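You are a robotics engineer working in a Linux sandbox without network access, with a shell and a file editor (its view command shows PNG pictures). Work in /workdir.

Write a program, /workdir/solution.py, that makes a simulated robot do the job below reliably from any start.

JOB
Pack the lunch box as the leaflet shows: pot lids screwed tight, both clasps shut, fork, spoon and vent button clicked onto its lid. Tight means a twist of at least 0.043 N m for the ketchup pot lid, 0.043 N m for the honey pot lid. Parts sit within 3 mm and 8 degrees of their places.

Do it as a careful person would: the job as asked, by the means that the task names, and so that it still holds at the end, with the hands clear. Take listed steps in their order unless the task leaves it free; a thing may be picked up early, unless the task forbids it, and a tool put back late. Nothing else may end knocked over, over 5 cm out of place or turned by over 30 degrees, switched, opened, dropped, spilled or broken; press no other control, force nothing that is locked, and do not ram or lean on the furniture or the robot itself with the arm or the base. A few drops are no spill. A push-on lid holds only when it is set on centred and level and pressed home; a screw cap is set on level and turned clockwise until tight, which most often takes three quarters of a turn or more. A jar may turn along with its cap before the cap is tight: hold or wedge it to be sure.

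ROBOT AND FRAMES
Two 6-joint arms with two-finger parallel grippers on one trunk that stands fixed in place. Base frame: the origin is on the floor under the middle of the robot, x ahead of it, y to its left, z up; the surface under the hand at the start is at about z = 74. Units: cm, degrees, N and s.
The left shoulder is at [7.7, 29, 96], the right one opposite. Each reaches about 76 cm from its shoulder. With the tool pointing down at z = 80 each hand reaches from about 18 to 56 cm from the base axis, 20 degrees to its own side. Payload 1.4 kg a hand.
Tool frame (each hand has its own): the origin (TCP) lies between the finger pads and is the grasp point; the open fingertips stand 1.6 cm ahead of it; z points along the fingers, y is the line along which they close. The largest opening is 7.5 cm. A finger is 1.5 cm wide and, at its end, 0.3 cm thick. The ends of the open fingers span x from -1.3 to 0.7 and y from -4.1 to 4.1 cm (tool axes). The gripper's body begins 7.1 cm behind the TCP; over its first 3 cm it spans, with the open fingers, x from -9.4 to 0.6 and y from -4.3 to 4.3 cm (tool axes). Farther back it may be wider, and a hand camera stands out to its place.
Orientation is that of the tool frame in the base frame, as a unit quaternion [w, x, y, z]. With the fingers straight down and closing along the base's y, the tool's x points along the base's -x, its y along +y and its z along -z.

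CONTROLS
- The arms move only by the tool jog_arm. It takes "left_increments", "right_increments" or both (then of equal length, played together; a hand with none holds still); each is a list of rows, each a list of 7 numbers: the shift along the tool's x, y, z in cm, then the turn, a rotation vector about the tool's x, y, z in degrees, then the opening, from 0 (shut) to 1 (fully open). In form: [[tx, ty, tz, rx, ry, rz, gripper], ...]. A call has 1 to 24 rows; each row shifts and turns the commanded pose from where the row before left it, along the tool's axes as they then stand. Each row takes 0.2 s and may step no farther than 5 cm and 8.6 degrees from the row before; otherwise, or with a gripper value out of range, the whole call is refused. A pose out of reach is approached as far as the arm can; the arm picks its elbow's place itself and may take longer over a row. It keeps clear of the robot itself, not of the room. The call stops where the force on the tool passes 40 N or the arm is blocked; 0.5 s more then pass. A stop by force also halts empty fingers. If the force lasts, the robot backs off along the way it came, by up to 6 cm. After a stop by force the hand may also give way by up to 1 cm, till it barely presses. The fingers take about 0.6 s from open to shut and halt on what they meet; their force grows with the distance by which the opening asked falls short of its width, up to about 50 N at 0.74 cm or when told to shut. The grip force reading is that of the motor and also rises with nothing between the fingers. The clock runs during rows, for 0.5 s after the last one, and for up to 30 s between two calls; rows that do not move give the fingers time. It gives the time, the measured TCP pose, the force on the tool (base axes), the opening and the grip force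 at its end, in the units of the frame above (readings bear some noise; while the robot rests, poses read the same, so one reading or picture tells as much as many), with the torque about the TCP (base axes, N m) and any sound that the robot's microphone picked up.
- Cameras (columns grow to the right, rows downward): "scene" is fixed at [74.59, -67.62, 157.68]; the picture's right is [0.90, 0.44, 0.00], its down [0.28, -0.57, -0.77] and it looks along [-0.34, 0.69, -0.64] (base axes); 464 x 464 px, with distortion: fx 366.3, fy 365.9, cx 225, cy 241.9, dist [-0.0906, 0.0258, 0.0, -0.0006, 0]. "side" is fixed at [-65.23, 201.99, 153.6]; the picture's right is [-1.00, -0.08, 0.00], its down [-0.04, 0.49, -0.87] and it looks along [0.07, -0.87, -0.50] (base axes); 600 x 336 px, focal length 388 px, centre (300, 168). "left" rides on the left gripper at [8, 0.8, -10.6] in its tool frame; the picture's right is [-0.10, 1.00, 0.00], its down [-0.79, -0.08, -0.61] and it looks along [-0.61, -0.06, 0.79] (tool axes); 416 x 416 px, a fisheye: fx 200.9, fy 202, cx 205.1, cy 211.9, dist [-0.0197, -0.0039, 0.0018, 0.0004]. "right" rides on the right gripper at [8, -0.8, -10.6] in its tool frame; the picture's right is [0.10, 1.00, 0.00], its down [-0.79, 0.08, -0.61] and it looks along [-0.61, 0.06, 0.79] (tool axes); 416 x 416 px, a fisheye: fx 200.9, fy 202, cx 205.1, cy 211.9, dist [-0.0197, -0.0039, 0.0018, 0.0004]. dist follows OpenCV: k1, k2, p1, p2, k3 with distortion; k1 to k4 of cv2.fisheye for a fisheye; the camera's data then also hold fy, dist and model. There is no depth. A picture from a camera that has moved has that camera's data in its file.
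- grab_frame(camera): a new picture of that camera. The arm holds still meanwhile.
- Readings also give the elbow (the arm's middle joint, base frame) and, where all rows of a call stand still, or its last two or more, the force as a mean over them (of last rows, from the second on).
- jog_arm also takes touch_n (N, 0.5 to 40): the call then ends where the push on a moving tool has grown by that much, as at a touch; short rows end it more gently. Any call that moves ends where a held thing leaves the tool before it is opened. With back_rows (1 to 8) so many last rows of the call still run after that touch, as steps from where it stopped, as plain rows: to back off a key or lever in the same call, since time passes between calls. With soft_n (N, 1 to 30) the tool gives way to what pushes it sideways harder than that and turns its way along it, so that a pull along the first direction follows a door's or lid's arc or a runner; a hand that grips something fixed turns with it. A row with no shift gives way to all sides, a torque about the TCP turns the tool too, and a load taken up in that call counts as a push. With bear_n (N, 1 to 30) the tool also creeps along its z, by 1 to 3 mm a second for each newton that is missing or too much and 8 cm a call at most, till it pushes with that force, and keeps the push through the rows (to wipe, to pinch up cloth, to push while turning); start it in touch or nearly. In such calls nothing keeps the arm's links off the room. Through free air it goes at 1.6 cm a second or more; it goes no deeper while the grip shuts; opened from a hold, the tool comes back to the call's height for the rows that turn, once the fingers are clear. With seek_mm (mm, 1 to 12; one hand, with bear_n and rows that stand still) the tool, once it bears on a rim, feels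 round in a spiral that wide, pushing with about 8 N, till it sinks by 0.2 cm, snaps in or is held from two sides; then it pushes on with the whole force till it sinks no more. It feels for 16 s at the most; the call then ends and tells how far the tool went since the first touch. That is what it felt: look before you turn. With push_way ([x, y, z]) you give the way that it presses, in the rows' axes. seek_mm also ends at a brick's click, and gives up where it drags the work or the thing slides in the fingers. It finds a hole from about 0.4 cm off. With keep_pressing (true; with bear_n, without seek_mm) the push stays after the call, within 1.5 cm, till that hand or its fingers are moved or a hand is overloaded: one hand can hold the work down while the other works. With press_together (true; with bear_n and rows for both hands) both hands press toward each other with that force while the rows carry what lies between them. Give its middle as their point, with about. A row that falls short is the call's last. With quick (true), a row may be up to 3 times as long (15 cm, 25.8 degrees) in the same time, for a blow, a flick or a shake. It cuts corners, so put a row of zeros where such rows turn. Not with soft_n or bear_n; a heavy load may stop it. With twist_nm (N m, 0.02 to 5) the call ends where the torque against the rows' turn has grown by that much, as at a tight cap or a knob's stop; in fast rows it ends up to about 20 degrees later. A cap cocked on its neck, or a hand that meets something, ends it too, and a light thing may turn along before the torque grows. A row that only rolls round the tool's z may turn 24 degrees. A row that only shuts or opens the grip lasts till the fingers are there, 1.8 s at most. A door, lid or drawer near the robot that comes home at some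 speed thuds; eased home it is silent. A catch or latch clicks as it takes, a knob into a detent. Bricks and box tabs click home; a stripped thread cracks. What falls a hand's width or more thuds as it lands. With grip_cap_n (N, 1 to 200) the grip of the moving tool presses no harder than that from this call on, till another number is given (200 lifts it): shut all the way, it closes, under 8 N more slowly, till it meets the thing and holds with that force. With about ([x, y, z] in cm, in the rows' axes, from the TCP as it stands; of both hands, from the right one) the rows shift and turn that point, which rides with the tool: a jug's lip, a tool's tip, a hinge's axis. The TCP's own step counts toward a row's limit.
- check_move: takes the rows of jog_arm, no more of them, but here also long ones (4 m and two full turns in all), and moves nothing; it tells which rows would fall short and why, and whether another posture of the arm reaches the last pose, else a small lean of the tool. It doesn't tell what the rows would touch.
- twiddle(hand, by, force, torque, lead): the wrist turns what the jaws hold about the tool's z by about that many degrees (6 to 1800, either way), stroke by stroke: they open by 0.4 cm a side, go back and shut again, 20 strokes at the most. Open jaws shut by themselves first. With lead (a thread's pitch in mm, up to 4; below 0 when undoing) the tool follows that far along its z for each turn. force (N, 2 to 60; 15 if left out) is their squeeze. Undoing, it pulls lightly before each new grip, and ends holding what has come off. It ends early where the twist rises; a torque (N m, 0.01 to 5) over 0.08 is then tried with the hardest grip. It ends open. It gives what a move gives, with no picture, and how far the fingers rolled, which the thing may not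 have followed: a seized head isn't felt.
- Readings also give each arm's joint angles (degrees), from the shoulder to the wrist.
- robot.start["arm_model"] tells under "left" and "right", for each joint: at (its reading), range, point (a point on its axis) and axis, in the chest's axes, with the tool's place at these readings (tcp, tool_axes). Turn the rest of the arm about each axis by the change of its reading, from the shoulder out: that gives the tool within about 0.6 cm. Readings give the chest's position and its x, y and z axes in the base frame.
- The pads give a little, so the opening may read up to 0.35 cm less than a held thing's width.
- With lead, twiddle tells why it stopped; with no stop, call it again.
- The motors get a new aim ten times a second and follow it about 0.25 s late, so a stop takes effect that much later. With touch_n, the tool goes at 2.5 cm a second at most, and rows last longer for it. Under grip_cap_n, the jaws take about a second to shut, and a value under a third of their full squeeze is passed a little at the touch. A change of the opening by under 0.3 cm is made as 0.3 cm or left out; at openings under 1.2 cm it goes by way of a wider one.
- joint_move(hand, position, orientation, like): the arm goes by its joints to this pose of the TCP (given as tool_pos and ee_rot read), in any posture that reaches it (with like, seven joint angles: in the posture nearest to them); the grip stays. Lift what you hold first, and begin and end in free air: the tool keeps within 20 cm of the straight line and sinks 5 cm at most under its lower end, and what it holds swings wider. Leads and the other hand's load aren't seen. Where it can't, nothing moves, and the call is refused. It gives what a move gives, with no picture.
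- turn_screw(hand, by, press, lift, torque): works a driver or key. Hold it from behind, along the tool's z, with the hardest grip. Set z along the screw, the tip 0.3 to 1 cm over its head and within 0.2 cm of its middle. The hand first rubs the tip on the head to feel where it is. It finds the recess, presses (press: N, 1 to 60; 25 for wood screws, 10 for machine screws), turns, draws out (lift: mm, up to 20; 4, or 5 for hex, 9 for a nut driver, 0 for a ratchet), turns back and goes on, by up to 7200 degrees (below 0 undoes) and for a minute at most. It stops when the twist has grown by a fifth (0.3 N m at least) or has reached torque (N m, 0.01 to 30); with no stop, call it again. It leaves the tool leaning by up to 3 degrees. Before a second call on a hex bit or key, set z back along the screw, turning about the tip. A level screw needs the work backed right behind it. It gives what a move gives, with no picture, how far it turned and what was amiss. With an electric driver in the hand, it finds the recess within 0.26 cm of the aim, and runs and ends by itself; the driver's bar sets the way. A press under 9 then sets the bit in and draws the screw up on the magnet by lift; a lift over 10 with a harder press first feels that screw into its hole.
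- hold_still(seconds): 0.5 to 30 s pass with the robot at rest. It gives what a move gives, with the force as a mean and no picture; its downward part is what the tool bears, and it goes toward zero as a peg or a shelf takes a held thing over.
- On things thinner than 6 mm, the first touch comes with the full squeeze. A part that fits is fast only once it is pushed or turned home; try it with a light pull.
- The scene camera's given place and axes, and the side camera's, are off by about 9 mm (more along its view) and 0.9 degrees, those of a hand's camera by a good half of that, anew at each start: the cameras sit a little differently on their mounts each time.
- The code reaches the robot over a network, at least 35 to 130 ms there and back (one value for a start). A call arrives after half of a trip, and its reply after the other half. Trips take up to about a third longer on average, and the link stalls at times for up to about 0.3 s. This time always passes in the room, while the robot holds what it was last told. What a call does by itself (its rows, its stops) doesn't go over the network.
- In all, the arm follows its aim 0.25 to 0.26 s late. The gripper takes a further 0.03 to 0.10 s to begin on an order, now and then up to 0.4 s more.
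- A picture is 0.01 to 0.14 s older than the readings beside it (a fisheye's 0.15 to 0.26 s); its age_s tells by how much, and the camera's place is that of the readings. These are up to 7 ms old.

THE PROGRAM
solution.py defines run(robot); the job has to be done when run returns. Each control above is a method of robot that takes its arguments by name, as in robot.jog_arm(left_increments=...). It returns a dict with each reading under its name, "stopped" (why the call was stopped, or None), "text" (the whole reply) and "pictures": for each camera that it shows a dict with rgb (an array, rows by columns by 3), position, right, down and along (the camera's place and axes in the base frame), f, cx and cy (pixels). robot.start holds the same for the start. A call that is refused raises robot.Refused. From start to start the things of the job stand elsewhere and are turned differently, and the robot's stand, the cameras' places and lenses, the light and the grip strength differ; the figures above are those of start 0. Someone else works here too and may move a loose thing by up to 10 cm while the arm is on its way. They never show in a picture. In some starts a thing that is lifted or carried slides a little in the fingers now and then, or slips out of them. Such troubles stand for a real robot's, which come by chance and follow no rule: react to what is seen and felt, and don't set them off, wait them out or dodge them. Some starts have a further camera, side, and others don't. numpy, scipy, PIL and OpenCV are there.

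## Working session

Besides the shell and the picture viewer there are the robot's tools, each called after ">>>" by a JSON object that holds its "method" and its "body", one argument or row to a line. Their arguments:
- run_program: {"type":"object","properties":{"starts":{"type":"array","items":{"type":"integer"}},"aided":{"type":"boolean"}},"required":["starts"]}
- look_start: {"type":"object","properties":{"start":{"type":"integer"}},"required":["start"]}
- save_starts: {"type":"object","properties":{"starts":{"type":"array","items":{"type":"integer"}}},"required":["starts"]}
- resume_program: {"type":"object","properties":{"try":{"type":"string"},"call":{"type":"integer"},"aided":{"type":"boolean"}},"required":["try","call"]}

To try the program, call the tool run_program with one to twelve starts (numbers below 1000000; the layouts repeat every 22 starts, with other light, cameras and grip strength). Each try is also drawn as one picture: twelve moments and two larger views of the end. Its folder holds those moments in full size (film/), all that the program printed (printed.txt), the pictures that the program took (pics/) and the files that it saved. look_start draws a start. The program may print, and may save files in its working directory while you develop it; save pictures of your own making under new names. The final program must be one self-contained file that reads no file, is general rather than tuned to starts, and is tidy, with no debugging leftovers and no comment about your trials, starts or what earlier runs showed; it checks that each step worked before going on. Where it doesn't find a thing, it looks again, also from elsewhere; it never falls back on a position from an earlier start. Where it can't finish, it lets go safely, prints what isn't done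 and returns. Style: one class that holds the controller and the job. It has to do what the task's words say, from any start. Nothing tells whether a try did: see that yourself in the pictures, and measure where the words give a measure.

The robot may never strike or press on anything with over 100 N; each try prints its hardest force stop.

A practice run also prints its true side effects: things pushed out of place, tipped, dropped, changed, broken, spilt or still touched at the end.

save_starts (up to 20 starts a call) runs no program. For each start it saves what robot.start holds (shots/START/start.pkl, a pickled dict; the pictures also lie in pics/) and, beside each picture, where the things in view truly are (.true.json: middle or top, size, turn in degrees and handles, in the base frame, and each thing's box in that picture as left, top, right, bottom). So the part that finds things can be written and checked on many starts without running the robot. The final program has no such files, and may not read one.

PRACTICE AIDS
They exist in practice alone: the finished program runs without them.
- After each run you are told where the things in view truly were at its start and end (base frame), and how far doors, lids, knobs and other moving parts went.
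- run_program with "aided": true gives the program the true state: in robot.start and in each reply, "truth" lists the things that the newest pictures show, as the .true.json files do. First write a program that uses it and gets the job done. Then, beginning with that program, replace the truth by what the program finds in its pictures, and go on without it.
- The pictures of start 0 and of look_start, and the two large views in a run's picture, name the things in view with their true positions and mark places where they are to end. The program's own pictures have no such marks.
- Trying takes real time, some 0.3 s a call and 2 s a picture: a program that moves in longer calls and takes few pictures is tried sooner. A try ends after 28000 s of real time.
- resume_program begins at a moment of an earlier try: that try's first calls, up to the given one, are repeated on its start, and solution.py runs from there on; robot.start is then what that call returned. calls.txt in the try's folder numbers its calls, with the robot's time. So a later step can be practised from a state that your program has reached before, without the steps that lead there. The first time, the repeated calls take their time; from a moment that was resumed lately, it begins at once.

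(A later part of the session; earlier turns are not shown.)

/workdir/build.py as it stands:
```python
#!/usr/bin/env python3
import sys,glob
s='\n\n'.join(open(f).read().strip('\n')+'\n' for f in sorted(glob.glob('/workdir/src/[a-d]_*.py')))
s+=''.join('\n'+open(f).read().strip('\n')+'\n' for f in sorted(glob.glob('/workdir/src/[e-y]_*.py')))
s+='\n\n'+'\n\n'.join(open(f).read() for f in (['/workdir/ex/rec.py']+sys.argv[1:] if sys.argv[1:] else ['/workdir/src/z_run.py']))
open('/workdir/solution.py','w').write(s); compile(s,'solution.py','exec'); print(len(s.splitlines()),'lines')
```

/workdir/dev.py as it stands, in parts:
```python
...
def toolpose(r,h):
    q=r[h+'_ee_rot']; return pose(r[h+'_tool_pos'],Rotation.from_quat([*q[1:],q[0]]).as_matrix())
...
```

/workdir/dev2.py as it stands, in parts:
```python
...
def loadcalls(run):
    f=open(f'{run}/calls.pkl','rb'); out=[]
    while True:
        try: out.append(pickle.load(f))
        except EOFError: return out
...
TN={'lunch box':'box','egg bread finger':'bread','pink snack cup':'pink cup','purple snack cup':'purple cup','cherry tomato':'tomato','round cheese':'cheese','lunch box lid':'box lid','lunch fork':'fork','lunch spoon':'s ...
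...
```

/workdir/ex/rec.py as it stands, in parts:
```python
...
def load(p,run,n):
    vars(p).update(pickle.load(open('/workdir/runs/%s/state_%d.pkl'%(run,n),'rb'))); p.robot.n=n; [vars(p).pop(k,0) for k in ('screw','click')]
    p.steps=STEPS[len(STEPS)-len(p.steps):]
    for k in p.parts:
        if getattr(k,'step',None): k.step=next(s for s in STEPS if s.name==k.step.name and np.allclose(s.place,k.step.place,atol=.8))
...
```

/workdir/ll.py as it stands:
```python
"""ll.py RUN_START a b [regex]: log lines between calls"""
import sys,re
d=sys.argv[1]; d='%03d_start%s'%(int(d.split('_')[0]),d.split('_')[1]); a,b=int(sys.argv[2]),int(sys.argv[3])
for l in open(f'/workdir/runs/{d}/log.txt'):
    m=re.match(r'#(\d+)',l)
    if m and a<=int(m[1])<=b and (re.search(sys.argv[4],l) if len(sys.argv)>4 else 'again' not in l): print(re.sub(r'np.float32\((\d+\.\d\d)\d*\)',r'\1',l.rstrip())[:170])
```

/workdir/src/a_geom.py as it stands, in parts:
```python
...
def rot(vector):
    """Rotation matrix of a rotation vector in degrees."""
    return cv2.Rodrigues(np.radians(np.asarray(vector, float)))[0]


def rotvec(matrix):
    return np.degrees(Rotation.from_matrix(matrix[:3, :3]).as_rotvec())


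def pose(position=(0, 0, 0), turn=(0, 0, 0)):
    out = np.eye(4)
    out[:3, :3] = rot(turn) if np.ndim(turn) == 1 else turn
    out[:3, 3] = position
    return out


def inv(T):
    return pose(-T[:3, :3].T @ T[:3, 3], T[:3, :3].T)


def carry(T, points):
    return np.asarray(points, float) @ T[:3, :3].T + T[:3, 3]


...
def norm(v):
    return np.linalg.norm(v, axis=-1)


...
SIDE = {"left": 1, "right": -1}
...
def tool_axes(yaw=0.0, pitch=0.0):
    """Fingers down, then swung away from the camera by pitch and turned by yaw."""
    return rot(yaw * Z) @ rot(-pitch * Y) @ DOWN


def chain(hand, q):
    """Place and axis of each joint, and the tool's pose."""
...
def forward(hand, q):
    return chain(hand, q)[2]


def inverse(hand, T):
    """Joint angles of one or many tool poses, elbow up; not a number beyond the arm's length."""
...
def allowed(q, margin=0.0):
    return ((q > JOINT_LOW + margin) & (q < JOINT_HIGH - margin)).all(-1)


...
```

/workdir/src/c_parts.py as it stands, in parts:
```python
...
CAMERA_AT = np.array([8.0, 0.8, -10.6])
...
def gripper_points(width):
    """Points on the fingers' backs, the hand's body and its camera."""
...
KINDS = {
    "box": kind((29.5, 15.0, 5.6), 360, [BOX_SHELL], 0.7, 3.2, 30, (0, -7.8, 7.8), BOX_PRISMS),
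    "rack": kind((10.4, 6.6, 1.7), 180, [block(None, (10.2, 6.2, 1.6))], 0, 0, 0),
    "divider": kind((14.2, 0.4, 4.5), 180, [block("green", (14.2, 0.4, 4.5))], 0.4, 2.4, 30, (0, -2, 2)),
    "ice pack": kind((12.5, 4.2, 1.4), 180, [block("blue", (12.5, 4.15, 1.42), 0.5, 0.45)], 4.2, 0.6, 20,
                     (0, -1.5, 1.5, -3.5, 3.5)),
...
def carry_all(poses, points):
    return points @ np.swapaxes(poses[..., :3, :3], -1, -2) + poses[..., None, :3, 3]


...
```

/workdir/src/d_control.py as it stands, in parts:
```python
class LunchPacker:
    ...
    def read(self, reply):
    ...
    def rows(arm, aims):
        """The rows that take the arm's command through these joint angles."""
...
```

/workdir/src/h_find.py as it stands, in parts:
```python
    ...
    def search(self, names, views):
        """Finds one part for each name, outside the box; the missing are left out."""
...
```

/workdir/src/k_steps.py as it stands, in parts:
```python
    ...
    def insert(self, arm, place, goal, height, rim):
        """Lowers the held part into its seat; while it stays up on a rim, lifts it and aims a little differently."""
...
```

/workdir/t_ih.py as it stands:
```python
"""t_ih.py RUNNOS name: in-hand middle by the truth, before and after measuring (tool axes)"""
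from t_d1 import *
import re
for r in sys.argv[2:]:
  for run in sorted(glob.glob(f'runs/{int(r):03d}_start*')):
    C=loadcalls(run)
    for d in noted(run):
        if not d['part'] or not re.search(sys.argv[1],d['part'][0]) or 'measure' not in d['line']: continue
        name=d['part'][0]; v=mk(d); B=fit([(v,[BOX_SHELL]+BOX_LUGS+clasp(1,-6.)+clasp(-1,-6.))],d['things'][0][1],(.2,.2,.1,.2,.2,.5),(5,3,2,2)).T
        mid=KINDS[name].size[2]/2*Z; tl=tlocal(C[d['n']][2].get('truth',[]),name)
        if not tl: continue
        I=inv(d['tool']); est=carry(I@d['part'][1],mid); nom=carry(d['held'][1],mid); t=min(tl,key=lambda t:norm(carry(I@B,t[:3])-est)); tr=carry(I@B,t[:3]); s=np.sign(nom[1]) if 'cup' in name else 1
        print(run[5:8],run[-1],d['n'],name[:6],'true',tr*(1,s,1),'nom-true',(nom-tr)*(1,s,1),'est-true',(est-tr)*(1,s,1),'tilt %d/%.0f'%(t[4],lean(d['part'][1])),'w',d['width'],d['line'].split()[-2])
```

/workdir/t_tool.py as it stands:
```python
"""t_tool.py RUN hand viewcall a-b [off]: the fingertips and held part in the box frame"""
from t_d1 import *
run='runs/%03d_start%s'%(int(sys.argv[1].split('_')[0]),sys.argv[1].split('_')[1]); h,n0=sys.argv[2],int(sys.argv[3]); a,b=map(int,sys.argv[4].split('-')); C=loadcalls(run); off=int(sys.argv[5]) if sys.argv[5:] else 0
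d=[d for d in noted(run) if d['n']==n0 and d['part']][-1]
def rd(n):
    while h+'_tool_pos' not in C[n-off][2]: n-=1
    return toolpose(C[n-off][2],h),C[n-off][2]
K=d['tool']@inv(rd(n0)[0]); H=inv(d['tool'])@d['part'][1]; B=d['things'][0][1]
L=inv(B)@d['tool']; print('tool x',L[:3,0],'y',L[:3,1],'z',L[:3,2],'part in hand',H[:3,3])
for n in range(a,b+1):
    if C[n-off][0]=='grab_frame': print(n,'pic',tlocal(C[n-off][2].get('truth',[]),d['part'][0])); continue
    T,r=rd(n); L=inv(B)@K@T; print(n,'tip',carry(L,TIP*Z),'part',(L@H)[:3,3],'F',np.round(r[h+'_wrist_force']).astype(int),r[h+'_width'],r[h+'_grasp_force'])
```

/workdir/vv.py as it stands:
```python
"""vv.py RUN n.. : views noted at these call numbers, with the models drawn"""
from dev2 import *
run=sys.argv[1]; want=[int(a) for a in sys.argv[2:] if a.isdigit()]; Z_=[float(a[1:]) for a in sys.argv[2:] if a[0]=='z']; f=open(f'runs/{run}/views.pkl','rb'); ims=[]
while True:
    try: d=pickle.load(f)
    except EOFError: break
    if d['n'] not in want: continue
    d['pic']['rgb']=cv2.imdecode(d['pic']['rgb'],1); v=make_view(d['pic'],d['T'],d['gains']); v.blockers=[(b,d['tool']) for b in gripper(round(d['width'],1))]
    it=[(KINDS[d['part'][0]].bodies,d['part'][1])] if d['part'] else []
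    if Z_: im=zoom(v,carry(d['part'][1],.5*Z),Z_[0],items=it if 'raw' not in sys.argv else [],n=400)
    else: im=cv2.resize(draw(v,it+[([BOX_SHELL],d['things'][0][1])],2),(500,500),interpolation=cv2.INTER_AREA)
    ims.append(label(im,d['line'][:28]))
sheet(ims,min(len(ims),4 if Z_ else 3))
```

```bash
cd /workdir && python t_tool.py 38_1 right 272 272-283; python t_ih.py 'bread|tomato|cheese|ice' 38; python vv.py 038_start1 263 272 z14
```

```text
tool x [-0.01 -0.97 -0.24] y [-1.    0.01  0.  ] z [-0.    0.24 -0.97] part in hand [ 0.37 -0.01  2.35]
272 pic [array([-7.94, -0.29,  7.5 ,  0.  ,  0.  ]), array([ 37.  ,   8.65,   0.8 , -89.  ,   0.  ])]
273 tip [-7.65  0.48  3.26] part [-7.64  0.16  2.49] F [9 6 2] 2.24 17.5
274 tip [-7.68  0.45  3.25] part [-7.66  0.13  2.48] F [2 3 0] 1.99 6.6
275 tip [-7.65  0.51  3.25] part [-7.63  0.18  2.48] F [-2 -2  0] 1.99 6.8
276 tip [-7.86  0.64  3.46] part [-7.85  0.31  2.69] F [-2 -1  0] 1.99 6.9
277 tip [-7.78  0.58  3.27] part [-7.77  0.25  2.5 ] F [7 6 1] 1.99 7.2
278 tip [-7.76  0.57  3.22] part [-7.76  0.24  2.45] F [4 3 4] 1.99 6.7
279 tip [-7.75  0.57  3.25] part [-7.74  0.25  2.48] F [-2 -1  2] 1.99 7.2
280 tip [-7.78  0.57  3.26] part [-7.77  0.24  2.49] F [4 3 2] 1.99 6.8
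281 tip [-7.52  0.38  2.9 ] part [-7.5   0.05  2.13] F [-5 -3  0] 4.6 0.0
282 tip [-7.15  0.15  6.88] part [-7.12 -0.19  6.13] F [ 0  0 -3] 4.6 0.1
283 pic [array([-7.93,  0.12,  2.6 ,  1.  ,  0.  ]), array([ 37.  ,   8.65,   0.8 , -89.  ,   0.  ])]
038 1 133 cheese true [ 0.27 -0.19  1.89] nom-true [-0.34  0.19  0.11] est-true [-0.27  0.18  0.05] tilt 1/1 w 3.15 0.96
038 1 232 ice pa true [ 0.47 -0.12  1.76] nom-true [-0.23  0.12  0.18] est-true [-0.19  0.13  0.07] tilt 1/1 w 4.12 1.00
038 1 250 ice pa true [0.37 0.04 1.73] nom-true [-0.15 -0.04  0.1 ] est-true [-0.1  -0.04 -0.05] tilt 1/0 w 4.16 0.95
038 1 272 bread true [0.49 0.07 2.18] nom-true [-0.51 -0.07 -0.83] est-true [-0.17 -0.08 -0.66] tilt 0/11 w 2.66 0.66
038 4 128 cheese true [-0.    0.13  1.8 ] nom-true [-0.07 -0.13  0.05] est-true [ 0.07 -0.12  0.06] tilt 1/0 w 3.13 0.99
038 4 145 tomato true [0.22 0.07 1.47] nom-true [-0.23 -0.07  0.04] est-true [-0.2  -0.03  0.15] tilt 0/1 w 2.67 1.00
038 4 265 ice pa true [-3.23  0.05  2.02] nom-true [-0.1  -0.05  0.11] est-true [-0.04 -0.04  0.03] tilt 1/0 w 4.15 0.92
038 4 289 bread true [0.07 0.01 1.4 ] nom-true [ 0.02 -0.01  0.04] est-true [-0.02  0.   -0.05] tilt 1/0 w 2.98 0.98
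038 4 362 bread true [0.07 0.03 1.27] nom-true [-0.08 -0.03  0.01] est-true [-0.08  0.01  0.01] tilt 1/1 w 2.98 0.78
038 4 379 bread true [0.14 0.   1.4 ] nom-true [-0.19 -0.    0.01] est-true [-0.21  0.01  0.01] tilt 0/2 w 2.94 0.91
038 4 552 cheese true [-0.21 -0.12  1.91] nom-true [ 0.12  0.12 -0.08] est-true [ 0.18  0.13 -0.13] tilt 1/0 w 3.16 0.99
038 4 573 tomato true [ 0.12 -0.    1.61] nom-true [-0.01  0.    0.08] est-true [-0.08  0.07  0.12] tilt 0/0 w 2.7 0.95
038 5 114 cheese true [ 0.22 -0.21  1.85] nom-true [-0.    0.21  0.06] est-true [ 0.    0.22 -0.  ] tilt 1/1 w 3.11 0.92
038 5 209 ice pa true [0.01 0.04 1.49] nom-true [-0.1  -0.04  0.03] est-true [-0.16  0.01  0.  ] tilt 1/0 w 4.14 0.89
038 5 230 bread true [-0.27  0.02  1.22] nom-true [-0.03 -0.02 -0.21] est-true [ 0.03  0.   -0.27] tilt 0/2 w 3.26 0.93
038 5 256 bread true [-0.18  0.03  1.57] nom-true [ 0.05 -0.03 -0.37] est-true [ 0.04 -0.01 -0.38] tilt 1/2 w 3.0 0.90
038 5 323 cheese true [ 0.17 -0.03  2.24] nom-true [-0.01  0.03 -0.12] est-true [ 0.02  0.03 -0.13] tilt 0/0 w 3.07 0.99
038 5 343 tomato true [-0.3   0.05  1.43] nom-true [ 0.17 -0.05 -0.12] est-true [ 0.12  0.04 -0.03] tilt 1/1 w 2.37 0.52
038 6 255 ice pa true [-3.32 -0.05  2.22] nom-true [-0.03  0.05  0.14] est-true [-0.01  0.05  0.04] tilt 0/1 w 4.14 0.95
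038 6 283 bread true [0.2  0.02 1.26] nom-true [-0.07 -0.02  0.02] est-true [-0.04  0.03  0.02] tilt 0/1 w 2.92 0.89
038 6 305 bread true [0.15 0.03 1.3 ] nom-true [-0.07 -0.03  0.09] est-true [-0.    0.03 -0.01] tilt 0/1 w 3.18 0.89
038 6 326 bread true [ 0.15 -0.03  1.54] nom-true [-0.04  0.03 -0.21] est-true [ 0.01  0.03 -0.14] tilt 1/2 w 2.92 0.91
038 6 482 cheese true [0.27 0.05 1.84] nom-true [-0.02 -0.05 -0.01] est-true [ 0.05 -0.04 -0.03] tilt 0/0 w 3.11 0.97
038 6 509 tomato true [0.15 0.03 1.82] nom-true [-0.01 -0.03 -0.  ] est-true [-0.05  0.03  0.01] tilt 0/1 w 2.7 0.98
038 7 133 cheese true [ 0.13 -0.1   1.81] nom-true [-0.02  0.1   0.17] est-true [0.03 0.1  0.1 ] tilt 1/0 w 3.12 0.96
```

View /workdir/v/a.png

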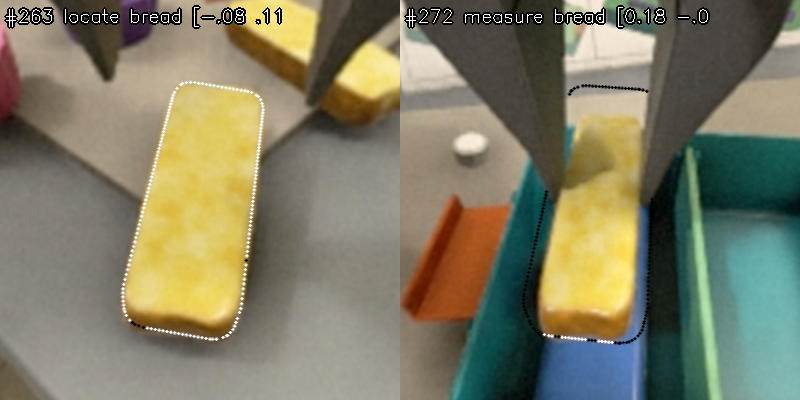

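```bash
cd /workdir && python ll.py 38_5 415 419 | grep -v "inspect\|!!"; python - <<'EOF'
from dev2 import *
C=loadcalls('runs/038_start5')
for n in (417,419,423,425,474,476,525,629):
    r=C[n][2]
    if 'left_tool_pos' not in r: continue
    T=toolpose(r,'left'); P=carry(T,gripper_points(5.6)); q=np.delete(r['left_joint angles'],2); pl=chain('left',q)[0]
    print(n,T[:3,3],'x',T[:3,0],'z',T[:3,2],'cam',carry(T,CAMERA_AT),'minx',P[np.argmin(P[:,0])],'wrist',pl[3],pl[4],q)
EOF
python ll.py 38_4 600 945 | grep -v "inspect\|PLAN\|locate\|down\|SAVED\|back" | cut -c1-120
```

```text
#415 END ketchup pot 0.66 [0.07 -.08 .10 -3.40 -2.07 .46] [7.87 3.72 .40 -20.0 .00]
#415 SAVED honey pot lid
#415 PLAN honey pot lid left 2.12 14.00 1.50
#418 locate honey pot lid [0.13 -.03 -.13 -5.18 -4.02 -.76] 13.49 0.91 0.26
417 [22.48 23.74 81.42] x [ 0.04  0.95 -0.3 ] z [ 0.05 -0.3  -0.95] cam [23.05 34.52 89.19] minx [16.56 18.31 90.16] wrist [ 20.42  24.89 105.89] [21.49 24.52 98.58] [ 19.5 -14.1 156.4  28.9  74.6 -71.1]
419 [22.48 23.93 80.65] x [ 0.03  0.95 -0.31] z [ 0.05 -0.31 -0.95] cam [22.96 34.84 88.25] minx [16.56 18.6  89.45] wrist [ 20.29  25.33 105.1 ] [21.39 24.97 97.79] [ 18.1 -13.  158.   26.   73.7 -72. ]
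423 [22.38 23.96 76.9 ] x [ 0.03  0.95 -0.3 ] z [-0.01 -0.3  -0.96] cam [23.58 34.71 84.65] minx [16.91 17.9  83.78] wrist [ 21.93  24.86 101.47] [22.49 24.67 94.09] [ 17.9   1.4 158.4  15.6  73.5 -73.4]
425 [22.39 23.98 76.9 ] x [ 0.03  0.95 -0.3 ] z [-0.01 -0.3  -0.96] cam [23.59 34.73 84.65] minx [16.92 17.92 83.78] wrist [ 21.93  24.86 101.47] [22.49 24.67 94.09] [ 17.9   1.4 158.4  15.6  73.5 -73.5]
474 [22.62 25.14 83.08] x [-0.17  0.93 -0.33] z [ 0.12 -0.31 -0.94] cam [20.75 36.05 90.47] minx [16.45 27.11 89.05] wrist [ 19.9   26.61 107.41] [ 21.34  26.26 100.16] [ 13.7 -20.1 155.9  32.7  74.1 -63.7]
476 [22.35 24.69 82.33] x [-0.12  0.93 -0.34] z [ 0.11 -0.33 -0.94] cam [21.01 35.77 89.57] minx [16.27 27.04 88.26] wrist [ 19.65  26.47 106.69] [21.07 26.1  99.43] [ 14.5 -19.3 157.4  30.5  72.9 -65.7]
525 [22.67 25.09 83.1 ] x [-0.13  0.93 -0.35] z [ 0.14 -0.33 -0.93] cam [20.96 36.19 90.23] minx [16.41 27.37 88.86] wrist [ 19.35  26.94 107.38] [ 20.94  26.58 100.16] [ 12.9 -21.9 157.   32.2  72.8 -66.1]
629 [22.25 25.3  82.67] x [-0.17  0.92 -0.35] z [ 0.14 -0.33 -0.93] cam [20.15 36.31 89.84] minx [15.94 27.32 88.49] wrist [ 18.95  27.06 106.95] [20.56 26.69 99.74] [ 12.8 -22.4 158.4  31.1  73.4 -64. ]
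#602 measure honey pot [0.00 .02 -.00 -.42 .01 .00] 0.82 0.36
#605 aligned [-.07 .30 1.12 .63 .65 .03]
#607 sunk [0.02 -.03 -.02 -.47 .40 .02]
#607 put [0.02 -.03 -.02 -.47 .40 .02] 95.38 0.56
#612 END honey pot 0.44 [0.04 -.03 -.03 .04 -.61 1.21] [7.78 -3.64 .40 -37.0 .00]
#619 picked [-.21 -.02 .18 .01 .00 -.03] 4.03 13.40
#622 measure ketchup pot [-.07 .04 .03 -.50 .24 -.09] 0.76 0.52
#635 measure ketchup pot [-.02 .01 -.02 -.81 .03 -.05] 0.72 0.33
#645 aligned [-.05 .03 .90 .39 .64 .12]
#648 sunk [-.02 -.05 -.07 -.04 .49 .05]
#648 put [-.02 -.05 -.07 -.04 .49 .05] 70.58 0.56
#653 END ketchup pot 0.63 [-.04 .07 .10 3.44 1.59 1.15] [7.80 3.54 .40 -40.0 .00]
#660 picked [0.07 .10 .06 .03 -.62 .50] 4.22 9.00
#664 measure honey pot lid [0.04 .00 -.06 -.31 .20 -.06] 0.93 0.33
#667 measure honey pot lid [0.00 .01 -.00 -.63 -.01 .11] 0.97 0.16
#670 aligned [0.16 .09 1.25 .96 -.00 -.07]
#674 sunk [-.06 -.03 .03 .42 1.05 -.05]
#675 stroke 90 [-.22 -.02 -.14 -.34 .82 -90.0] 4.19 [-4.24 4.40 14.4] 0.06
#680 stroke 210 [-.15 -.05 -.53 -.30 .84 -90.4] 4.22 [-4.87 4.76 13.1] 0.04
#685 stroke 330 [-.18 .03 -.49 -.51 .73 -90.4] 4.22 [-3.55 3.60 14.0] -0.02
#690 stroke 450 [-.05 -.09 -.43 -.41 .95 -90.2] 4.19 [-3.44 2.63 14.5] 0.06
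#695 stroke 570 [-.17 .01 -.59 -.24 .77 -89.8] 4.22 [-4.59 4.22 14.1] 0.13
#700 stroke 690 [-.25 .13 -.60 -.48 1.07 -89.8] 4.22 [-3.10 2.70 14.1] 0.11
#701 put [-.11 -.01 -.33 -.27 .94 -90.5] 52.58 0.58
#706 END honey pot lid 0.24 [-.05 -.03 .05 .17 -.14 .20] [7.70 -3.52 2.90 -5.00 .00]
#711 picked [0.17 -.03 .09 .01 -.09 -.04] 4.22 10.40
#715 measure ketchup pot lid [0.02 -.00 -.05 .18 .35 .04] 0.98 0.19
#725 measure ketchup pot lid [-.02 .01 -.02 .52 -.05 -.40] 0.94 0.32
#728 aligned [-.04 -.04 .55 -.49 -1.03 -.01]
#731 sunk [-.07 -.10 -.01 -.87 -.62 -.05]
#732 stroke 75 [-.20 -.19 -.20 -.81 .66 -74.8] 4.19 [-5.92 3.32 14.4] 0.06
#737 stroke 180 [-.15 -.09 -.44 -.57 .67 -75.5] 4.22 [-1.19 -1.33 14.3] 0.07
#742 stroke 285 [-.12 -.10 -.29 -.47 .55 -75.3] 4.22 [-3.90 .80 14.2] 0.04
#747 stroke 390 [-.13 -.08 -.56 -.67 .41 -75.2] 4.22 [-3.75 .76 13.5] 0.08
#752 stroke 495 [-.19 -.11 -.40 -.97 .47 -75.0] 4.22 [-4.82 1.75 14.2] 0.14
#757 stroke 600 [-.19 -.17 -.45 -.98 .25 -75.1] 4.22 [-8.16 3.46 13.4] 0.18
#758 put [0.06 -.07 -.02 -.44 -.43 -75.4] 47.79 0.56
#763 END ketchup pot lid 0.29 [-.04 .06 .06 -.66 -.43 1.38] [7.72 3.66 2.90 -5.00 .00]
#771 picked [0.12 .11 .36 .11 .46 .01] 1.36 44.90
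#774 measure box lid [-.02 .01 -.10 -.59 .05 .11] 0.93 0.29
#780 measure box lid [0.00 -.01 .01 .11 -.06 -.02] 0.96 0.29
#784 aligned [0.09 .11 .93 .10 -.93 .04]
#788 sunk [-.14 -.02 .04 -.42 -.25 -.03]
#789 press [-.05 .05 -.53 .47 .05 -.09] [-2.91 2.33 20.8]
#790 put [-.17 .05 -.06 -.25 -.14 -.02] 68.19 1.50
#795 END box lid 0.47 [-.11 -.01 -.01 -.15 -.15 .03] [-.10 .02 5.20 .00 .00]
#800 under [-.16 -.13 .06 -.01 .00 -.07] [-5.18 39.2 126.5 1.49 30.6 16.5]
#800 under [-.27 -.25 -.12 -.66 .84 -.35] [0.58 65.5 69.1 61.8 32.5 -22.2]
#803 !! ['heard: click']
#806 !! ['heard: click']
#806 shove 20 [-.28 -.16 -.18 .76 .47 -.06] [-8.07 16.0 2.44]
#806 shove 20 [-.83 .29 -1.16 -.42 1.53 .60] [1.01 -15.7 1.42]
#809 shut (0.72, 241.88) {1: 90.0, -1: np.float64(90.0)} 2
#810 shut (0.63, 224.51) {1: np.float64(90.0), -1: np.float64(90.0)} 2
#818 picked [-.04 -.10 .21 .16 -.34 .25] 1.92 28.90
#821 measure vent button [-.04 -.00 -.05 .07 .64 .02] 0.96 0.42
#824 measure vent button [0.01 -.01 .00 -.04 -.01 .04] 0.98 0.43
#829 aligned [0.04 .05 1.00 .68 -.20 .01]
#833 sunk [-.08 -.06 .12 .00 .48 .00]
#834 press [0.04 .08 -.59 .35 -.01 -.11] [-2.62 .81 28.4]
#835 put [-.08 -.01 .01 .08 .52 -.04] 82.01 0.78
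#840 END vent button 0.25 [-.03 -.02 .08 -.74 .90 -.09]
#848 picked [-.08 -.00 .07 .23 .30 .31] 1.21 31.40
#851 measure spoon [0.02 -.02 -.03 -.70 -.57 .06] 1.00 0.21
#854 measure spoon [0.00 -.02 .00 -.57 .18 .33] 1.00 0.22
#864 aligned [0.18 .09 1.33 .72 -.39 .17]
#868 sunk [-.09 -.07 .37 -.02 .79 .32]
#869 press [-.13 .02 -.71 .08 .41 -.31] [-2.68 1.34 28.8]
#877 measure spoon [0.02 .04 .01 -.43 1.93 -.75] 1.00 0.36
#881 aligned [0.04 .05 .91 .01 1.16 -.04]
#885 sunk [-.12 -.03 .25 -.38 1.89 -.11]
#886 press [-.12 .01 -.94 .05 .47 -.18] [-.59 -1.27 29.4]
#887 put [-.08 -.04 -.05 -.46 1.86 -.22] 74.10 1.50
#892 END spoon 0.22 [-.02 -.05 .01 -1.05 .48 -.30]
#901 picked [-.06 .17 -.05 -.40 -.16 -.28] 1.21 27.80
#904 measure fork [0.05 -.03 -.07 -.54 .74 .94] 0.98 0.28
#909 measure fork [-.00 .00 -.01 -.40 -.06 -.06] 0.96 0.35
#919 aligned [0.12 .04 .82 .82 -.63 -.16]
#923 sunk [0.06 .03 .61 .49 -.15 -.12]
#928 measure fork [0.00 .01 -.01 -.46 .03 -.03] 0.93 0.30
#932 aligned [0.15 .09 1.26 .89 -.52 .06]
#936 sunk [-.00 -.03 .25 .37 .14 .03]
#937 press [-.36 .22 -1.26 .75 1.04 -.35] [1.65 -1.92 29.4]
#938 put [-.03 -.06 .10 .29 .25 -.12] 62.72 1.50
#943 END fork 0.31 [0.00 -.02 .09 1.43 .46 .08] [-.01 4.41 6.20 .00 .00]
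```

```bash
cd /workdir && python - <<'EOF'
from dev2 import *
ok=[];bad=[]
for run in sorted(glob.glob('runs/03[278]_start*')+glob.glob('runs/02[34]_start*')+glob.glob('runs/008_start*')):
    try: C=loadcalls(run)
    except Exception as e: continue
    for name,k,r in C:
        for h in SIDE:
            if h+'_increments' in k:
                q=np.delete(r[h+'_joint angles'],2); (bad if "robot's body" in r['text'] and h+' hand out' in r['text'] else ok).append((q,h,run))
print(len(ok),len(bad))
for q,h,run in sorted(ok,key=lambda t:-t[0][2])[:12]: print('ok',q,h,run[5:])
for q,h,run in bad:
    if '038_start5' not in run: print('bad',q,h,run[5:],forward(h,q)[:3,3])
EOF
grep -n "check_move" ex/*.py | head -3
```

```text
5549 12
ok [  9.9  -1.  167.   -9.9  78.3 -69.8] left 038_start6
ok [ 10.1  -1.  166.9  -9.7  78.4 -69.9] left 038_start6
ok [  9.9  -1.1 166.9  -9.9  78.4 -69.8] left 038_start6
ok [ 10.1  -1.1 166.9  -9.9  78.3 -69.8] left 038_start6
ok [ 10.2  -1.1 166.9 -10.   78.4 -69.7] left 038_start6
ok [ 10.1  -1.1 166.9  -9.9  78.4 -69.8] left 038_start6
ok [  9.9  -1.  166.9 -10.   78.3 -69.8] left 038_start6
ok [  9.9  -1.  166.9 -10.   78.3 -69.8] left 038_start6
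ok [  9.9  -1.  166.9 -10.   78.3 -69.8] left 038_start6
ok [  9.9  -1.  166.9 -10.   78.3 -69.8] left 038_start6
ok [  9.9  -1.  166.9 -10.   78.3 -69.8] left 038_start6
ok [  9.9  -1.  166.9 -10.   78.3 -69.8] left 038_start6
```

```bash
cd /workdir && ls runs/022*/; cat runs/022*/solution.py 2>/dev/null | tail -30; grep -rl check_move ex/ ; python - <<'EOF'
from dev2 import *
C=loadcalls(glob.glob('runs/022_start*')[0]); seen=0
for name,k,r in C:
    if name=='check_move' and ('body' in r['text'] or seen==0):
        print(k,[x for x in r],r['text'][:600]); seen+=1
        if seen>1: break
EOF
```

```text
calls.pkl
calls.txt
film
film.png
log.txt
pics
printed.txt
probe.pkl
solution.py
    B=pose(np.subtract(b[0]['centre'],(0,0,2.8)),b[0]['yaw']*Z)
    return [np.r_[carry(inv(B),t['centre'])[:2],t['foot_top_z'][0]-B[2,3],wrapped(t['yaw']-b[0]['yaw']),t['tilt']] for t in tr if name in t['name'] and ('lid' in name or 'lid' not in t['name']) and norm(carry(inv(B),t['centre'])[:2])<13]
def guarded(f):
    def run(robot):
        robot=Rec(robot); p=LunchPacker(robot); t=time.time()
        try: f(p)
        except Exception as e:
            tb=traceback.extract_tb(e.__traceback__); open('log.txt','a').write('#%d EXC %r %s\n'%(robot.n,e,' < '.join('%s:%d'%(x.name,x.lineno) for x in tb[::-1][:6]))); print('EXC',repr(e)[:100])
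        open('log.txt','a').write('wall %.0f cpu %.0f\n'%(time.time()-t,time.process_time()))
    return run


@guarded
def run(p):
    load(p,'018_start3',110); p.read(p.robot.start); arm=p.arms[1]; here=forward('right',arm.aim); out=[]
    def first_fail(y,z,yaw,pitch):
        poses=[here]+[pose((x,y,z),tool_axes(yaw,pitch)) for x in np.arange(36,13,-1.0)]; rows=[]
        for a,b in zip(poses,poses[1:]):
            c=inv(a)@b; rows.append([*map(float,c[:3,3]),*map(float,rotvec(c)),0.5])
        t=p.robot._r.check_move(right_increments=rows)['text']
        import re
        m=re.search(r'\(row (\d+): ([^;]*);',t)
        if not m: return 13,''
        return 37-int(m.group(1)),m.group(2)
    for y in (0,-12,-22,-30,-38,-45):
      for yaw in (0,45,-45,90,-90):
        for pitch in (0,10,20,30):
          for z in (75.5,77,79,82,85,88):
            out.append((y,yaw,pitch,z,*first_fail(y,z,yaw,pitch)))
    pickle.dump(out,open('probe.pkl','wb'))
```

```bash
cd /workdir && cat > ex/probe2.py <<'EOF'
@guarded
def run(p):
    import re
    arm=p.arms[0]; here=forward('left',arm.aim); out=[]; rng=np.random.default_rng(0)
    while len(out)<700:
        y,z,yaw,pitch,roll=rng.uniform(-10,52),rng.uniform(75.5,88),rng.uniform(-130,130),rng.uniform(-21,35),rng.uniform(-13,13)
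        ax=tool_axes(yaw,pitch)@rot(roll*X); poses=[pose((x,y,z),ax) for x in np.arange(33,17,-.75)]
        ok=allowed(inverse('left',np.array(poses)),3)
        if not ok[0]: continue
        n=len(poses) if ok.all() else np.argmin(ok); poses=[here]+poses[:n]; rows=[]
        for a,b in zip(poses,poses[1:]):
            c=inv(a)@b; rows.append([*map(float,c[:3,3]),*map(float,rotvec(c)),0.75])
        r=p.robot._r.check_move(left_increments=rows); t=r['text']
        m=re.search(r'\(row (\d+): ([^;]*);',t)
        out.append((poses[1:],int(m[1])-1 if m else None,m[2] if m else '',t if len(out)<20 else '',list(r)))
    pickle.dump(out,open('probe.pkl','wb'))
EOF
./build.py ex/probe2.py
```

```text
2110 lines
```

>>> {"method": "run_program", "body": {
  "starts": [5],
  "aided": true
}}

```text
start 5: the program ran to its end; ended at 30 s after 700 calls; force stops 0; side effects: none; picture: runs/039_start5/film.png
truly, at the start (base frame, cm): lunch box middle [52.4, -17.1, 77.6], turned 85.0 degrees; divider middle [49.0, -34.3, 77.5], turned -90.0 degrees; divider middle [49.0, -38.7, 77.5], turned -90.0 degrees; ice pack middle [44.8, -48.9, 75.5], turned 162.0 degrees; egg bread finger middle [32.0, -39.5, 75.6], turned -87.0 degrees; egg bread finger middle [28.6, -51.2, 75.5], turned -161.0 degrees; pink snack cup middle [29.0, -22.5, 76.1], turned -90.0 degrees; purple snack cup middle [24.2, -31.8, 76.1], turned -73.0 degrees; cherry tomato middle [36.7, -32.5, 76.2], turned -90.0 degrees; round cheese middle [39.8, 3.5, 75.8], turned -15.0 degrees; ketchup pot middle [28.2, -11.1, 76.5], turned -169.0 degrees; honey pot middle [24.8, 3.0, 76.5], turned 144.0 degrees; lunch box lid middle [45.0, 14.5, 76.2], turned 0.0 degrees; ketchup pot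 lid middle [25.3, 10.6, 75.4], turned 135.0 degrees; honey pot lid middle [22.6, 23.2, 75.0], turned -172.0 degrees; lunch fork middle [36.3, -6.0, 75.3], turned -90.0 degrees
truly, at the end (base frame, cm): lunch box middle [52.4, -17.1, 77.6], turned 85.0 degrees; divider middle [49.0, -34.3, 77.5], turned -90.0 degrees; divider middle [49.0, -38.7, 77.5], turned -90.0 degrees; ice pack middle [44.8, -48.9, 75.5], turned 162.0 degrees; egg bread finger middle [32.0, -39.5, 75.6], turned -87.0 degrees; egg bread finger middle [28.6, -51.2, 75.5], turned -161.0 degrees; pink snack cup middle [29.0, -22.5, 76.1], turned -90.0 degrees; purple snack cup middle [24.2, -31.8, 76.1], turned -73.0 degrees; cherry tomato middle [36.7, -32.5, 76.2], turned -90.0 degrees; round cheese middle [39.8, 3.5, 75.8], turned -15.0 degrees; ketchup pot middle [28.2, -11.1, 76.5], turned -169.0 degrees; honey pot middle [24.8, 3.0, 76.5], turned 144.0 degrees; lunch box lid middle [45.0, 14.5, 76.2], turned 0.0 degrees; ketchup pot lid middle [25.3, 10.6, 75.4], turned 135.0 degrees; honey pot lid middle [22.6, 23.2, 75.0], turned -172.0 degrees; lunch fork middle [36.3, -6.0, 75.3], turned -90.0 degrees
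```

```bash
cd /workdir && cat > t_k.py <<'EOF'
from dev2 import *
from collections import Counter
from scipy.optimize import minimize
out=pickle.load(open('runs/039_start5/probe.pkl','rb')); print(out[0][4],Counter((o[2],o[1]==0) for o in out))
print([o[3] for o in out if o[3] and o[1]][0][:500])
free=[];hit=[];last=[]
for poses,k,why,_,_ in out:
    if k==0 or k is not None and 'body' not in why: continue
    if k is None: free+=poses
    else: free+=poses[:k]; hit.append(poses[k]); last.append(poses[k-1])
free=np.array(free);hit=np.array(hit); print(len(free),len(hit))
def old(Ts):
    p=carry_all(Ts,gripper_points(5.6)); a,c,h=p[...,0],np.abs(p[...,1]),p[...,2]
    return ((a<17.3)&(c<42)&(h<85)|(np.hypot(a-6,c-30)<7)).any(-1)
print('old: free flagged',old(free).mean(),'hit missed',(~old(hit)).sum())
for T in hit[~old(hit)][:25]:
    p=carry(T,gripper_points(5.6)); print(T[:3,3],'cam',carry(T,CAMERA_AT),'minx',p[np.argmin(p[:,0])],inverse('left',T))
EOF
python t_k.py
```

```text
['stopped', 'text', 'left hand would fall short', 'truth', 'pictures'] Counter({("the arm would meet the robot's body", False): 575, ('', False): 125})
left hand would fall short: row 11, 12, 13, 14, 15, 16, 17, 18, 19, 20, 21, 22 (row 11: the arm would meet the robot's body; short by 1.0 cm and 0.0 degrees; no clear posture reaches the last pose from here)
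11198 575
old: free flagged 0.057778174674048936 hit missed 85
[22.5  38.8  78.49] cam [23.09 34.46 91.05] minx [16.37 47.21 80.9 ] [-47.76  21.42 136.61  36.81  79.32  48.07]
[24.75 15.08 77.98] cam [27.4  24.68 86.8 ] minx [17.24 10.47 85.94] [ 42.27   8.7  146.48  15.02  82.02 -62.93]
[23.25 35.54 84.39] cam [23.44 30.09 96.52] minx [14.17 41.92 88.59] [-45.49  -9.18 150.48  38.87  74.29  67.59]
[20.25 49.35 77.36] cam [24.81 37.99 82.59] minx [12.5  50.45 84.62] [-45.34   6.28 154.78   3.13 115.75  71.75]
[24.    0.99 80.35] cam [27.36 11.62 87.61] minx [15.83 -1.49 88.59] [ 59.37  16.98 129.45  13.19  80.81 -50.76]
[22.5  29.31 81.71] cam [21.95 40.02 89.58] minx [16.55 31.8  87.71] [  0.73 -17.55 157.7   33.95  73.64 -85.21]
[20.25 16.2  86.47] cam [25.6  25.96 93.76] minx [14.09 11.99 94.1 ] [ 38.79  -6.79 137.21  49.96  69.93 -69.94]
[24.   15.88 82.27] cam [23.97 24.36 92.52] minx [15.94  9.45 88.15] [ 51.74  -1.09 145.79  24.28  97.16 -49.47]
[20.25  2.53 87.22] cam [ 21.18   6.14 100.  ] minx [12.04 -5.37 90.52] [ 74.31  34.12  91.91  69.6  104.52 -29.89]
[20.25 28.96 86.69] cam [18.83 34.37 98.76] minx [13.9  28.07 92.74] [ 37.17 -20.47 151.64  49.67 105.92 -49.61]
[22.5  13.23 81.42] cam [19.8  20.56 92.18] minx [15.91 22.36 91.42] [ 54.13  12.62 132.11  33.86  97.15 -19.73]
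[18.    7.47 87.09] cam [10.94 11.69 97.55] minx [ 7.12  9.63 97.28] [ 55.13   7.5  122.22  48.18  87.93  33.61]
[19.5   6.97 87.23] cam [22.38 12.14 99.14] minx [ 9.32  1.18 91.9 ] [ 74.47  11.27 120.52  50.11 102.43 -49.39]
[19.5   2.33 87.12] cam [18.72 12.16 96.05] minx [14.17  3.02 91.8 ] [ 63.3   13.01 114.52  43.    84.9  -14.6 ]
[23.25 43.22 81.33] cam [19.6  34.07 90.27] minx [16.53 41.99 86.91] [-47.87  -3.17 149.61  19.73  85.7   37.56]
[19.5  34.43 86.9 ] cam [25.33 24.35 93.33] minx [13.37 37.16 95.2 ] [-10.72 -11.06 141.04  66.35 110.19 109.31]
[22.5  40.49 76.62] cam [26.53 29.77 83.39] minx [16.53 44.24 84.64] [-25.13  12.77 146.75  25.74 113.1   84.77]
[27.75  2.84 83.13] cam [30.07  7.39 95.41] minx [16.95 -2.5  86.85] [ 65.63  28.32 109.    42.05 107.11 -61.95]
[18.75 13.29 87.26] cam [11.94 18.49 97.43] minx [ 7.76 17.67 96.58] [ 54.09  -0.32 129.85  48.85  95.89  15.63]
[24.   42.42 78.82] cam [24.25 36.93 90.93] minx [14.54 48.32 82.88] [-56.77  14.36 143.82  23.59  73.81  58.79]
[20.25 10.02 86.91] cam [21.77 16.79 98.26] minx [15.27  1.52 91.02] [ 59.66  14.85 115.47  57.15  89.97 -30.26]
[18.75 -9.88 86.62] cam [13.26 -0.85 94.71] minx [ 8.97 -1.38 94.3 ] [67.95 29.18 94.19 39.66 85.34 24.32]
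[18.75 23.85 86.47] cam [12.03 16.09 94.93] minx [ 8.83 15.62 94.27] [ 28.38 -13.39 143.1   57.45 106.28  71.76]
[22.5  33.1  80.98] cam [20.72 25.72 91.9 ] minx [16.82 32.83 87.71] [-27.83  -5.14 153.    30.85  85.9   59.32]
[18.   35.47 87.21] cam [11.26 39.87 97.8 ] minx [ 7.27 38.19 97.42] [-12.61 -19.79 145.91  54.1   89.7  -39.55]
```

```bash
cd /workdir && cat >> t_k.py <<'EOF'
from scipy.optimize import least_squares
mid=(hit+np.array(last))/2
def pts(p):
    sp=[(p[5],0,p[6],p[7]),(p[8],0,p[9],p[10]),(p[11],0,p[12],p[13]),(p[14],0,p[15],p[16]),(p[17],0,p[18],p[19])]
    return np.array(sp)
def dist(p,Ts,each=False):
    s=pts(p); c=carry_all(Ts,s[:,:3]); a,y,h=c[...,0],np.abs(c[...,1]),c[...,2]
    b=np.stack([a-16.5,y-p[1],h-p[2]],-1); slab=norm(np.maximum(b,0))+np.minimum(b.max(-1),0)
    b=np.stack([np.hypot(a-6,y-30)-p[3],h-p[4]],-1); cyl=norm(np.maximum(b,0))+np.minimum(b.max(-1),0)
    d=np.stack([slab,cyl],-1)-s[:,3,None]
    return d.reshape(len(Ts),-1) if each else d.min((1,2))
best=None; rng=np.random.default_rng(0)
for i in range(25):
    p0=np.array([0,41,85,5,100, 8,-10,3, -4.4,-8,5, -4.4,-13,5, -1,-2,3, -4.4,-18,4.])+rng.normal(0,1.5,20)*(i>0)
    r=least_squares(lambda p:dist(p,mid),p0,loss='soft_l1',f_scale=.3)
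    if best is None or r.cost<best.cost: best=r
p=best.x; d=dist(p,mid); print(p[:5],pts(p),np.percentile(d,[0,1,5,50,95,99,100]),np.bincount(dist(p,mid,True).argmin(1)))
EOF
python t_k.py | tail -8
```

```text
[18.75 23.85 86.47] cam [12.03 16.09 94.93] minx [ 8.83 15.62 94.27] [ 28.38 -13.39 143.1   57.45 106.28  71.76]
[22.5  33.1  80.98] cam [20.72 25.72 91.9 ] minx [16.82 32.83 87.71] [-27.83  -5.14 153.    30.85  85.9   59.32]
[18.   35.47 87.21] cam [11.26 39.87 97.8 ] minx [ 7.27 38.19 97.42] [-12.61 -19.79 145.91  54.1   89.7  -39.55]
[ -2.23  43.27  85.46   5.54 102.81] [[  7.88   0.   -11.91   1.87]
 [ -3.23   0.    -5.85   6.33]
 [ -6.63   0.    -7.4    6.18]
 [ -2.04   0.    -0.33   4.2 ]
 [ -2.57   0.   -20.23   4.73]] [-3.04 -2.09 -1.2   0.02  0.72  0.97  1.67] [ 59  27 255   0  55   0 174   0   0   5]
```

```bash
cd /workdir && grep -h "box at" runs/03[78]*/log.txt | cut -c1-60 | tr '\n' ';'; python ll.py 38_6 136 151; python ll.py 38_4 301 305; cat t_p2.py; ls v/st*.pkl | wc -l; grep -n "def ready" -A14 dev2.py
```

```text
#148 box at [0.20 .77 -.00 .00 -.01 .87];#154 box at [-.39 -.19 -.01 .01 -.00 -.21];#276 box at [0.44 -.22 .01 .01 -.01 -.46];#164 box at [0.32 .19 -.00 -.02 .00 -.48];#131 box at [0.04 -.49 .00 .02 .02 -1.06];#146 box at [0.48 -.61 .00 .02 .01 -1.84];#151 box at [0.25 -.13 .00 .03 -.00 .12];#165 box at [0.53 .33 .01 -.01 -.00 .43];#133 box at [-.04 -.48 .00 .02 .01 -1.16];#162 box at [0.16 .15 .01 .00 -.01 -.15];#152 box at [0.26 .02 .01 .00 -.01 -.87];#135 box at [0.19 -.53 -.01 .03 .00 -1.07];#136 picked [0.10 -.07 .13 .07 -.25 -.06] 4.00 11.30
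#139 measure ketchup pot [-.09 -.03 .02 -.26 .44 .05] 0.91 0.36
#147 locate ketchup pot [0.09 -.05 .02 -.81 .23 -2.35] 0.02 0.93 0.39
#147 PLAN box right 0.66 14.00 1.50
#150 nobox (0.02, 5.07)
#150 nobox (0.38, 98.09)
#150 PLAN box left 0.21 7.00 1.50
#301 inspect bread [-.09 .06 .09 -.83 .30 -.04] 0.87 0.36 (0.76, 225.37)
#301 inspect bread [-.09 .06 .09 -.83 .30 -.04] 0.87 0.36 (0.98, 205.26)
#301 END bread 0.46 [-.09 .06 .09 -.83 .30 -.04] [-7.91 -.02 1.80 .00 .00]
#301 SAVED bread
#301 PLAN bread right 2.32 7.00 1.50
#304 locate bread [-.24 .14 .14 3.93 -5.50 .81] 20.91 0.99 0.31
#304 TROUBLE the bread is out of reach pick:1636 < fetch:1750 < pack:1763 < attempt:2019
from dev2 import *
import dev
def state(s):
    p=packer(pickle.load(open(f'shots/{s}/start.pkl','rb'))); vars(p).update(pickle.load(open(f'v/st{s}.pkl','rb'))); type(p).note=lambda *a,**k:None
    for k in p.parts: k.step=None
    return p
if __name__=='__main__':
 for s in map(int,sys.argv[1:]):
    p=state(s); t=time.time(); tr=[]; type(p).note=lambda self,*a:tr.append('%.0f/%.0f'%a[-2:]); B=p.workplace(); t1=time.time()-t; o=[]
    for k,sp in p.parking(B):
        o.append('%s %.0f'%(k.name[:5],sp.cost))
        if sp.cost<np.inf: k.T=sp.T
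    pl=p.plan(p.box,p.effort('box',B,p.room('box',B,p.things(p.box)))); o.append('box %s%.1f'%(pl.arm.hand[0],pl.cost)); b0=p.box.T; p.box.T=B; o.append('|')
    for st in dev.STEPS:
        k,sp,c=p.choose(st); k.step=st; k.packed=st.place
        if sp or c>3.5: o.append('%s%s%.0f'%(''.join(w[:2 if i==0 else 1] for i,w in enumerate(st.name.split())),'>' if sp else ':',c))
    print(s,'%.0f,%.0f>%.0f,%.0f,%.0f'%(*b0[:2,3],*B[:2,3],heading(B)),' '.join(o),'t%.0f'%t1,' '.join(tr[:4]),len(tr))
22
55:def ready(s):
56-    p,V=surveyed(s); p.state,p.doubt,A,T=pickle.load(open(f'v/cal{s}.pkl','rb')); p.box=Record(name='box',T=T)
57-    for a,(m,g) in zip(p.arms,A): a.mount,a.gains=m,g
58-    for v in V: vars(v).update(vars(make_view(v.picture,v.T,v.arm.gains))); p.placed(v)
59-    return p,V
```

```bash
cd /workdir && cat > t_mv.py <<'EOF'
"""things that moved though no hand came near (aided runs)"""
from dev2 import *
for r in sys.argv[1:]:
  for run in sorted(glob.glob(f'runs/{int(r):03d}_start*')):
    C=loadcalls(run); last={}; tips=[]
    for n,(name,k,rep) in enumerate(C):
        for h in SIDE:
            if h+'_tool_pos' in rep: tips.append((n,np.array(rep[h+'_tool_pos'])))
        tr=rep.get('truth') or []
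        if name!='grab_frame': continue
        for t in tr:
            nm=t['name']
            if sum(u['name']==nm for u in tr)>1 or nm in('divider','egg bread finger','egg bread half') or 'centre' not in t: continue
            c=np.array(t['centre'])
            if nm in last and norm(c-last[nm][1])>1:
                n0,c0=last[nm]; near=[norm(p-c0) for m,p in tips if n0-25<=m<=n]
                if min(near)>(12 if 'box' in nm and 'clasp' not in nm else 25 if 'clasp' in nm else 5) and c0[2]<78 and not(abs(c0[2]-76.7)<.35 and n>330): print(run[5:],nm,n0,n,c0,c,'t=%.0f'%rep.get('clock',0))
            last[nm]=(n,c)
EOF
python t_mv.py 37 38; python - <<'EOF'
from dev2 import *
C=loadcalls('runs/038_start6')
for n in range(138,153):
    name,k,r=C[n]; print(n,name,[ (t['centre'],t['yaw']) for t in r.get('truth',[]) if t['name']=='lunch box'] if name=='grab_frame' else (r['right_tool_pos'],r['left_tool_pos'],r['clock']))
EOF
```

```text
138 jog_arm ([24.7, -38.24, 98.68], [44.29, 29.22, 79.96], 244.2)
139 grab_frame [([53.0, 3.6, 77.6], -89.0)]
140 jog_arm ([24.7, -38.24, 98.68], [44.41, 29.02, 78.18], 245.4)
141 jog_arm ([24.7, -38.24, 98.68], [44.44, 29.05, 78.12], 246.4)
142 jog_arm ([24.7, -38.25, 98.68], [44.41, 29.29, 78.12], 247.4)
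143 jog_arm ([24.7, -38.24, 98.68], [44.38, 29.27, 78.09], 248.4)
144 jog_arm ([24.7, -38.25, 98.68], [44.28, 29.29, 77.9], 249.4)
145 jog_arm ([24.69, -38.24, 98.68], [44.29, 29.24, 77.95], 250.6)
146 jog_arm ([24.69, -38.25, 98.68], [44.48, 29.17, 81.06], 252.2)
147 grab_frame [([53.0, 3.6, 77.6], -89.0)]
148 jog_arm ([24.69, -38.25, 98.68], [25.82, 38.07, 98.4], 255.4)
149 jog_arm ([46.8, -4.32, 84.67], [25.84, 38.08, 98.43], 260.0)
150 grab_frame [([53.0, 3.6, 77.6], -89.0)]
151 jog_arm ([24.69, -38.2, 98.63], [25.85, 38.09, 98.45], 266.1)
152 jog_arm ([24.7, -38.22, 98.65], [45.15, 2.85, 85.19], 270.8)
```

```bash
cd /workdir && cat > t_mv.py <<'EOF'
"""things that jumped between pictures while not held (aided runs)"""
from dev2 import *
import re
for r in sys.argv[1:]:
  for run in sorted(glob.glob(f'runs/{int(r):03d}_start*')):
    C=loadcalls(run); last={}; L=open(run+'/log.txt').read(); picks=[]
    for m in re.finditer(r'#(\d+) PLAN (.*) (?:left|right)|#(\d+) picked',L):
        if m[1]: cur=m[2]
        else: picks.append((int(m[3]),cur))
    clock=0
    for n,(name,k,rep) in enumerate(C):
        clock=rep.get('clock',clock)
        if name not in('grab_frame','start'): continue
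        for t in rep.get('truth') or []:
            nm=TN.get(t['name'],t['name']); nm='box' if nm=='lunch box' else nm
            if 'centre' not in t or 'clasp' in nm: continue
            c=np.array(t['centre']); prev=last.setdefault(nm,[]); multi=nm in('divider','bread','egg bread half') or sum(u['name']==t['name'] for u in rep['truth'])>1
            if prev:
                n0,c0=min(prev,key=lambda p:norm(p[1]-c)) if multi else prev[-1]
                if norm(c-c0)>1 and not any(k==nm and n0-60<=m<=n for m,k in picks) and not(multi and n<20) and nm in KINDS: print(run[5:],nm,n0,n,c0,c,'t=%.0f'%clock)
            prev.insert(0 if multi else len(prev),(n,c))
EOF
python t_mv.py 37 38;  python ll.py 38_6 90 136 PLAN; python ll.py 37_6 90 146 'PLAN|nobox'
```

```text
037_start0 divider 617 632 [42.4 -1.2 79. ] [40.9 -0.3 78.7] t=948
037_start5 box 206 208 [ 41.5 -13.2  77.6] [ 41.6 -11.3  77.6] t=336
038_start4 box 13 15 [53.7  3.6 77.6] [52.3  0.9 77.6] t=26
038_start6 box 32 34 [54.5 -3.9 77.6] [53.   3.6 77.6] t=58
038_start8 box 206 214 [41.5 -5.6 77.6] [41.4 -6.1 82.7] t=364
038_start8 box 214 235 [41.4 -6.1 82.7] [41.5 -5.9 77.6] t=394
#93 PLAN fork left 0.07 0.00 1.50
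#111 PLAN honey pot left 0.08 0.00 1.50
#128 PLAN ketchup pot left 0.00 0.00 1.50
#100 PLAN honey pot left 0.08 0.00 1.50
#117 PLAN ketchup pot left 0.00 0.00 1.50
#134 PLAN box right 0.65 14.00 1.50
#146 PLAN divider right 0.83 14.00 1.50
```

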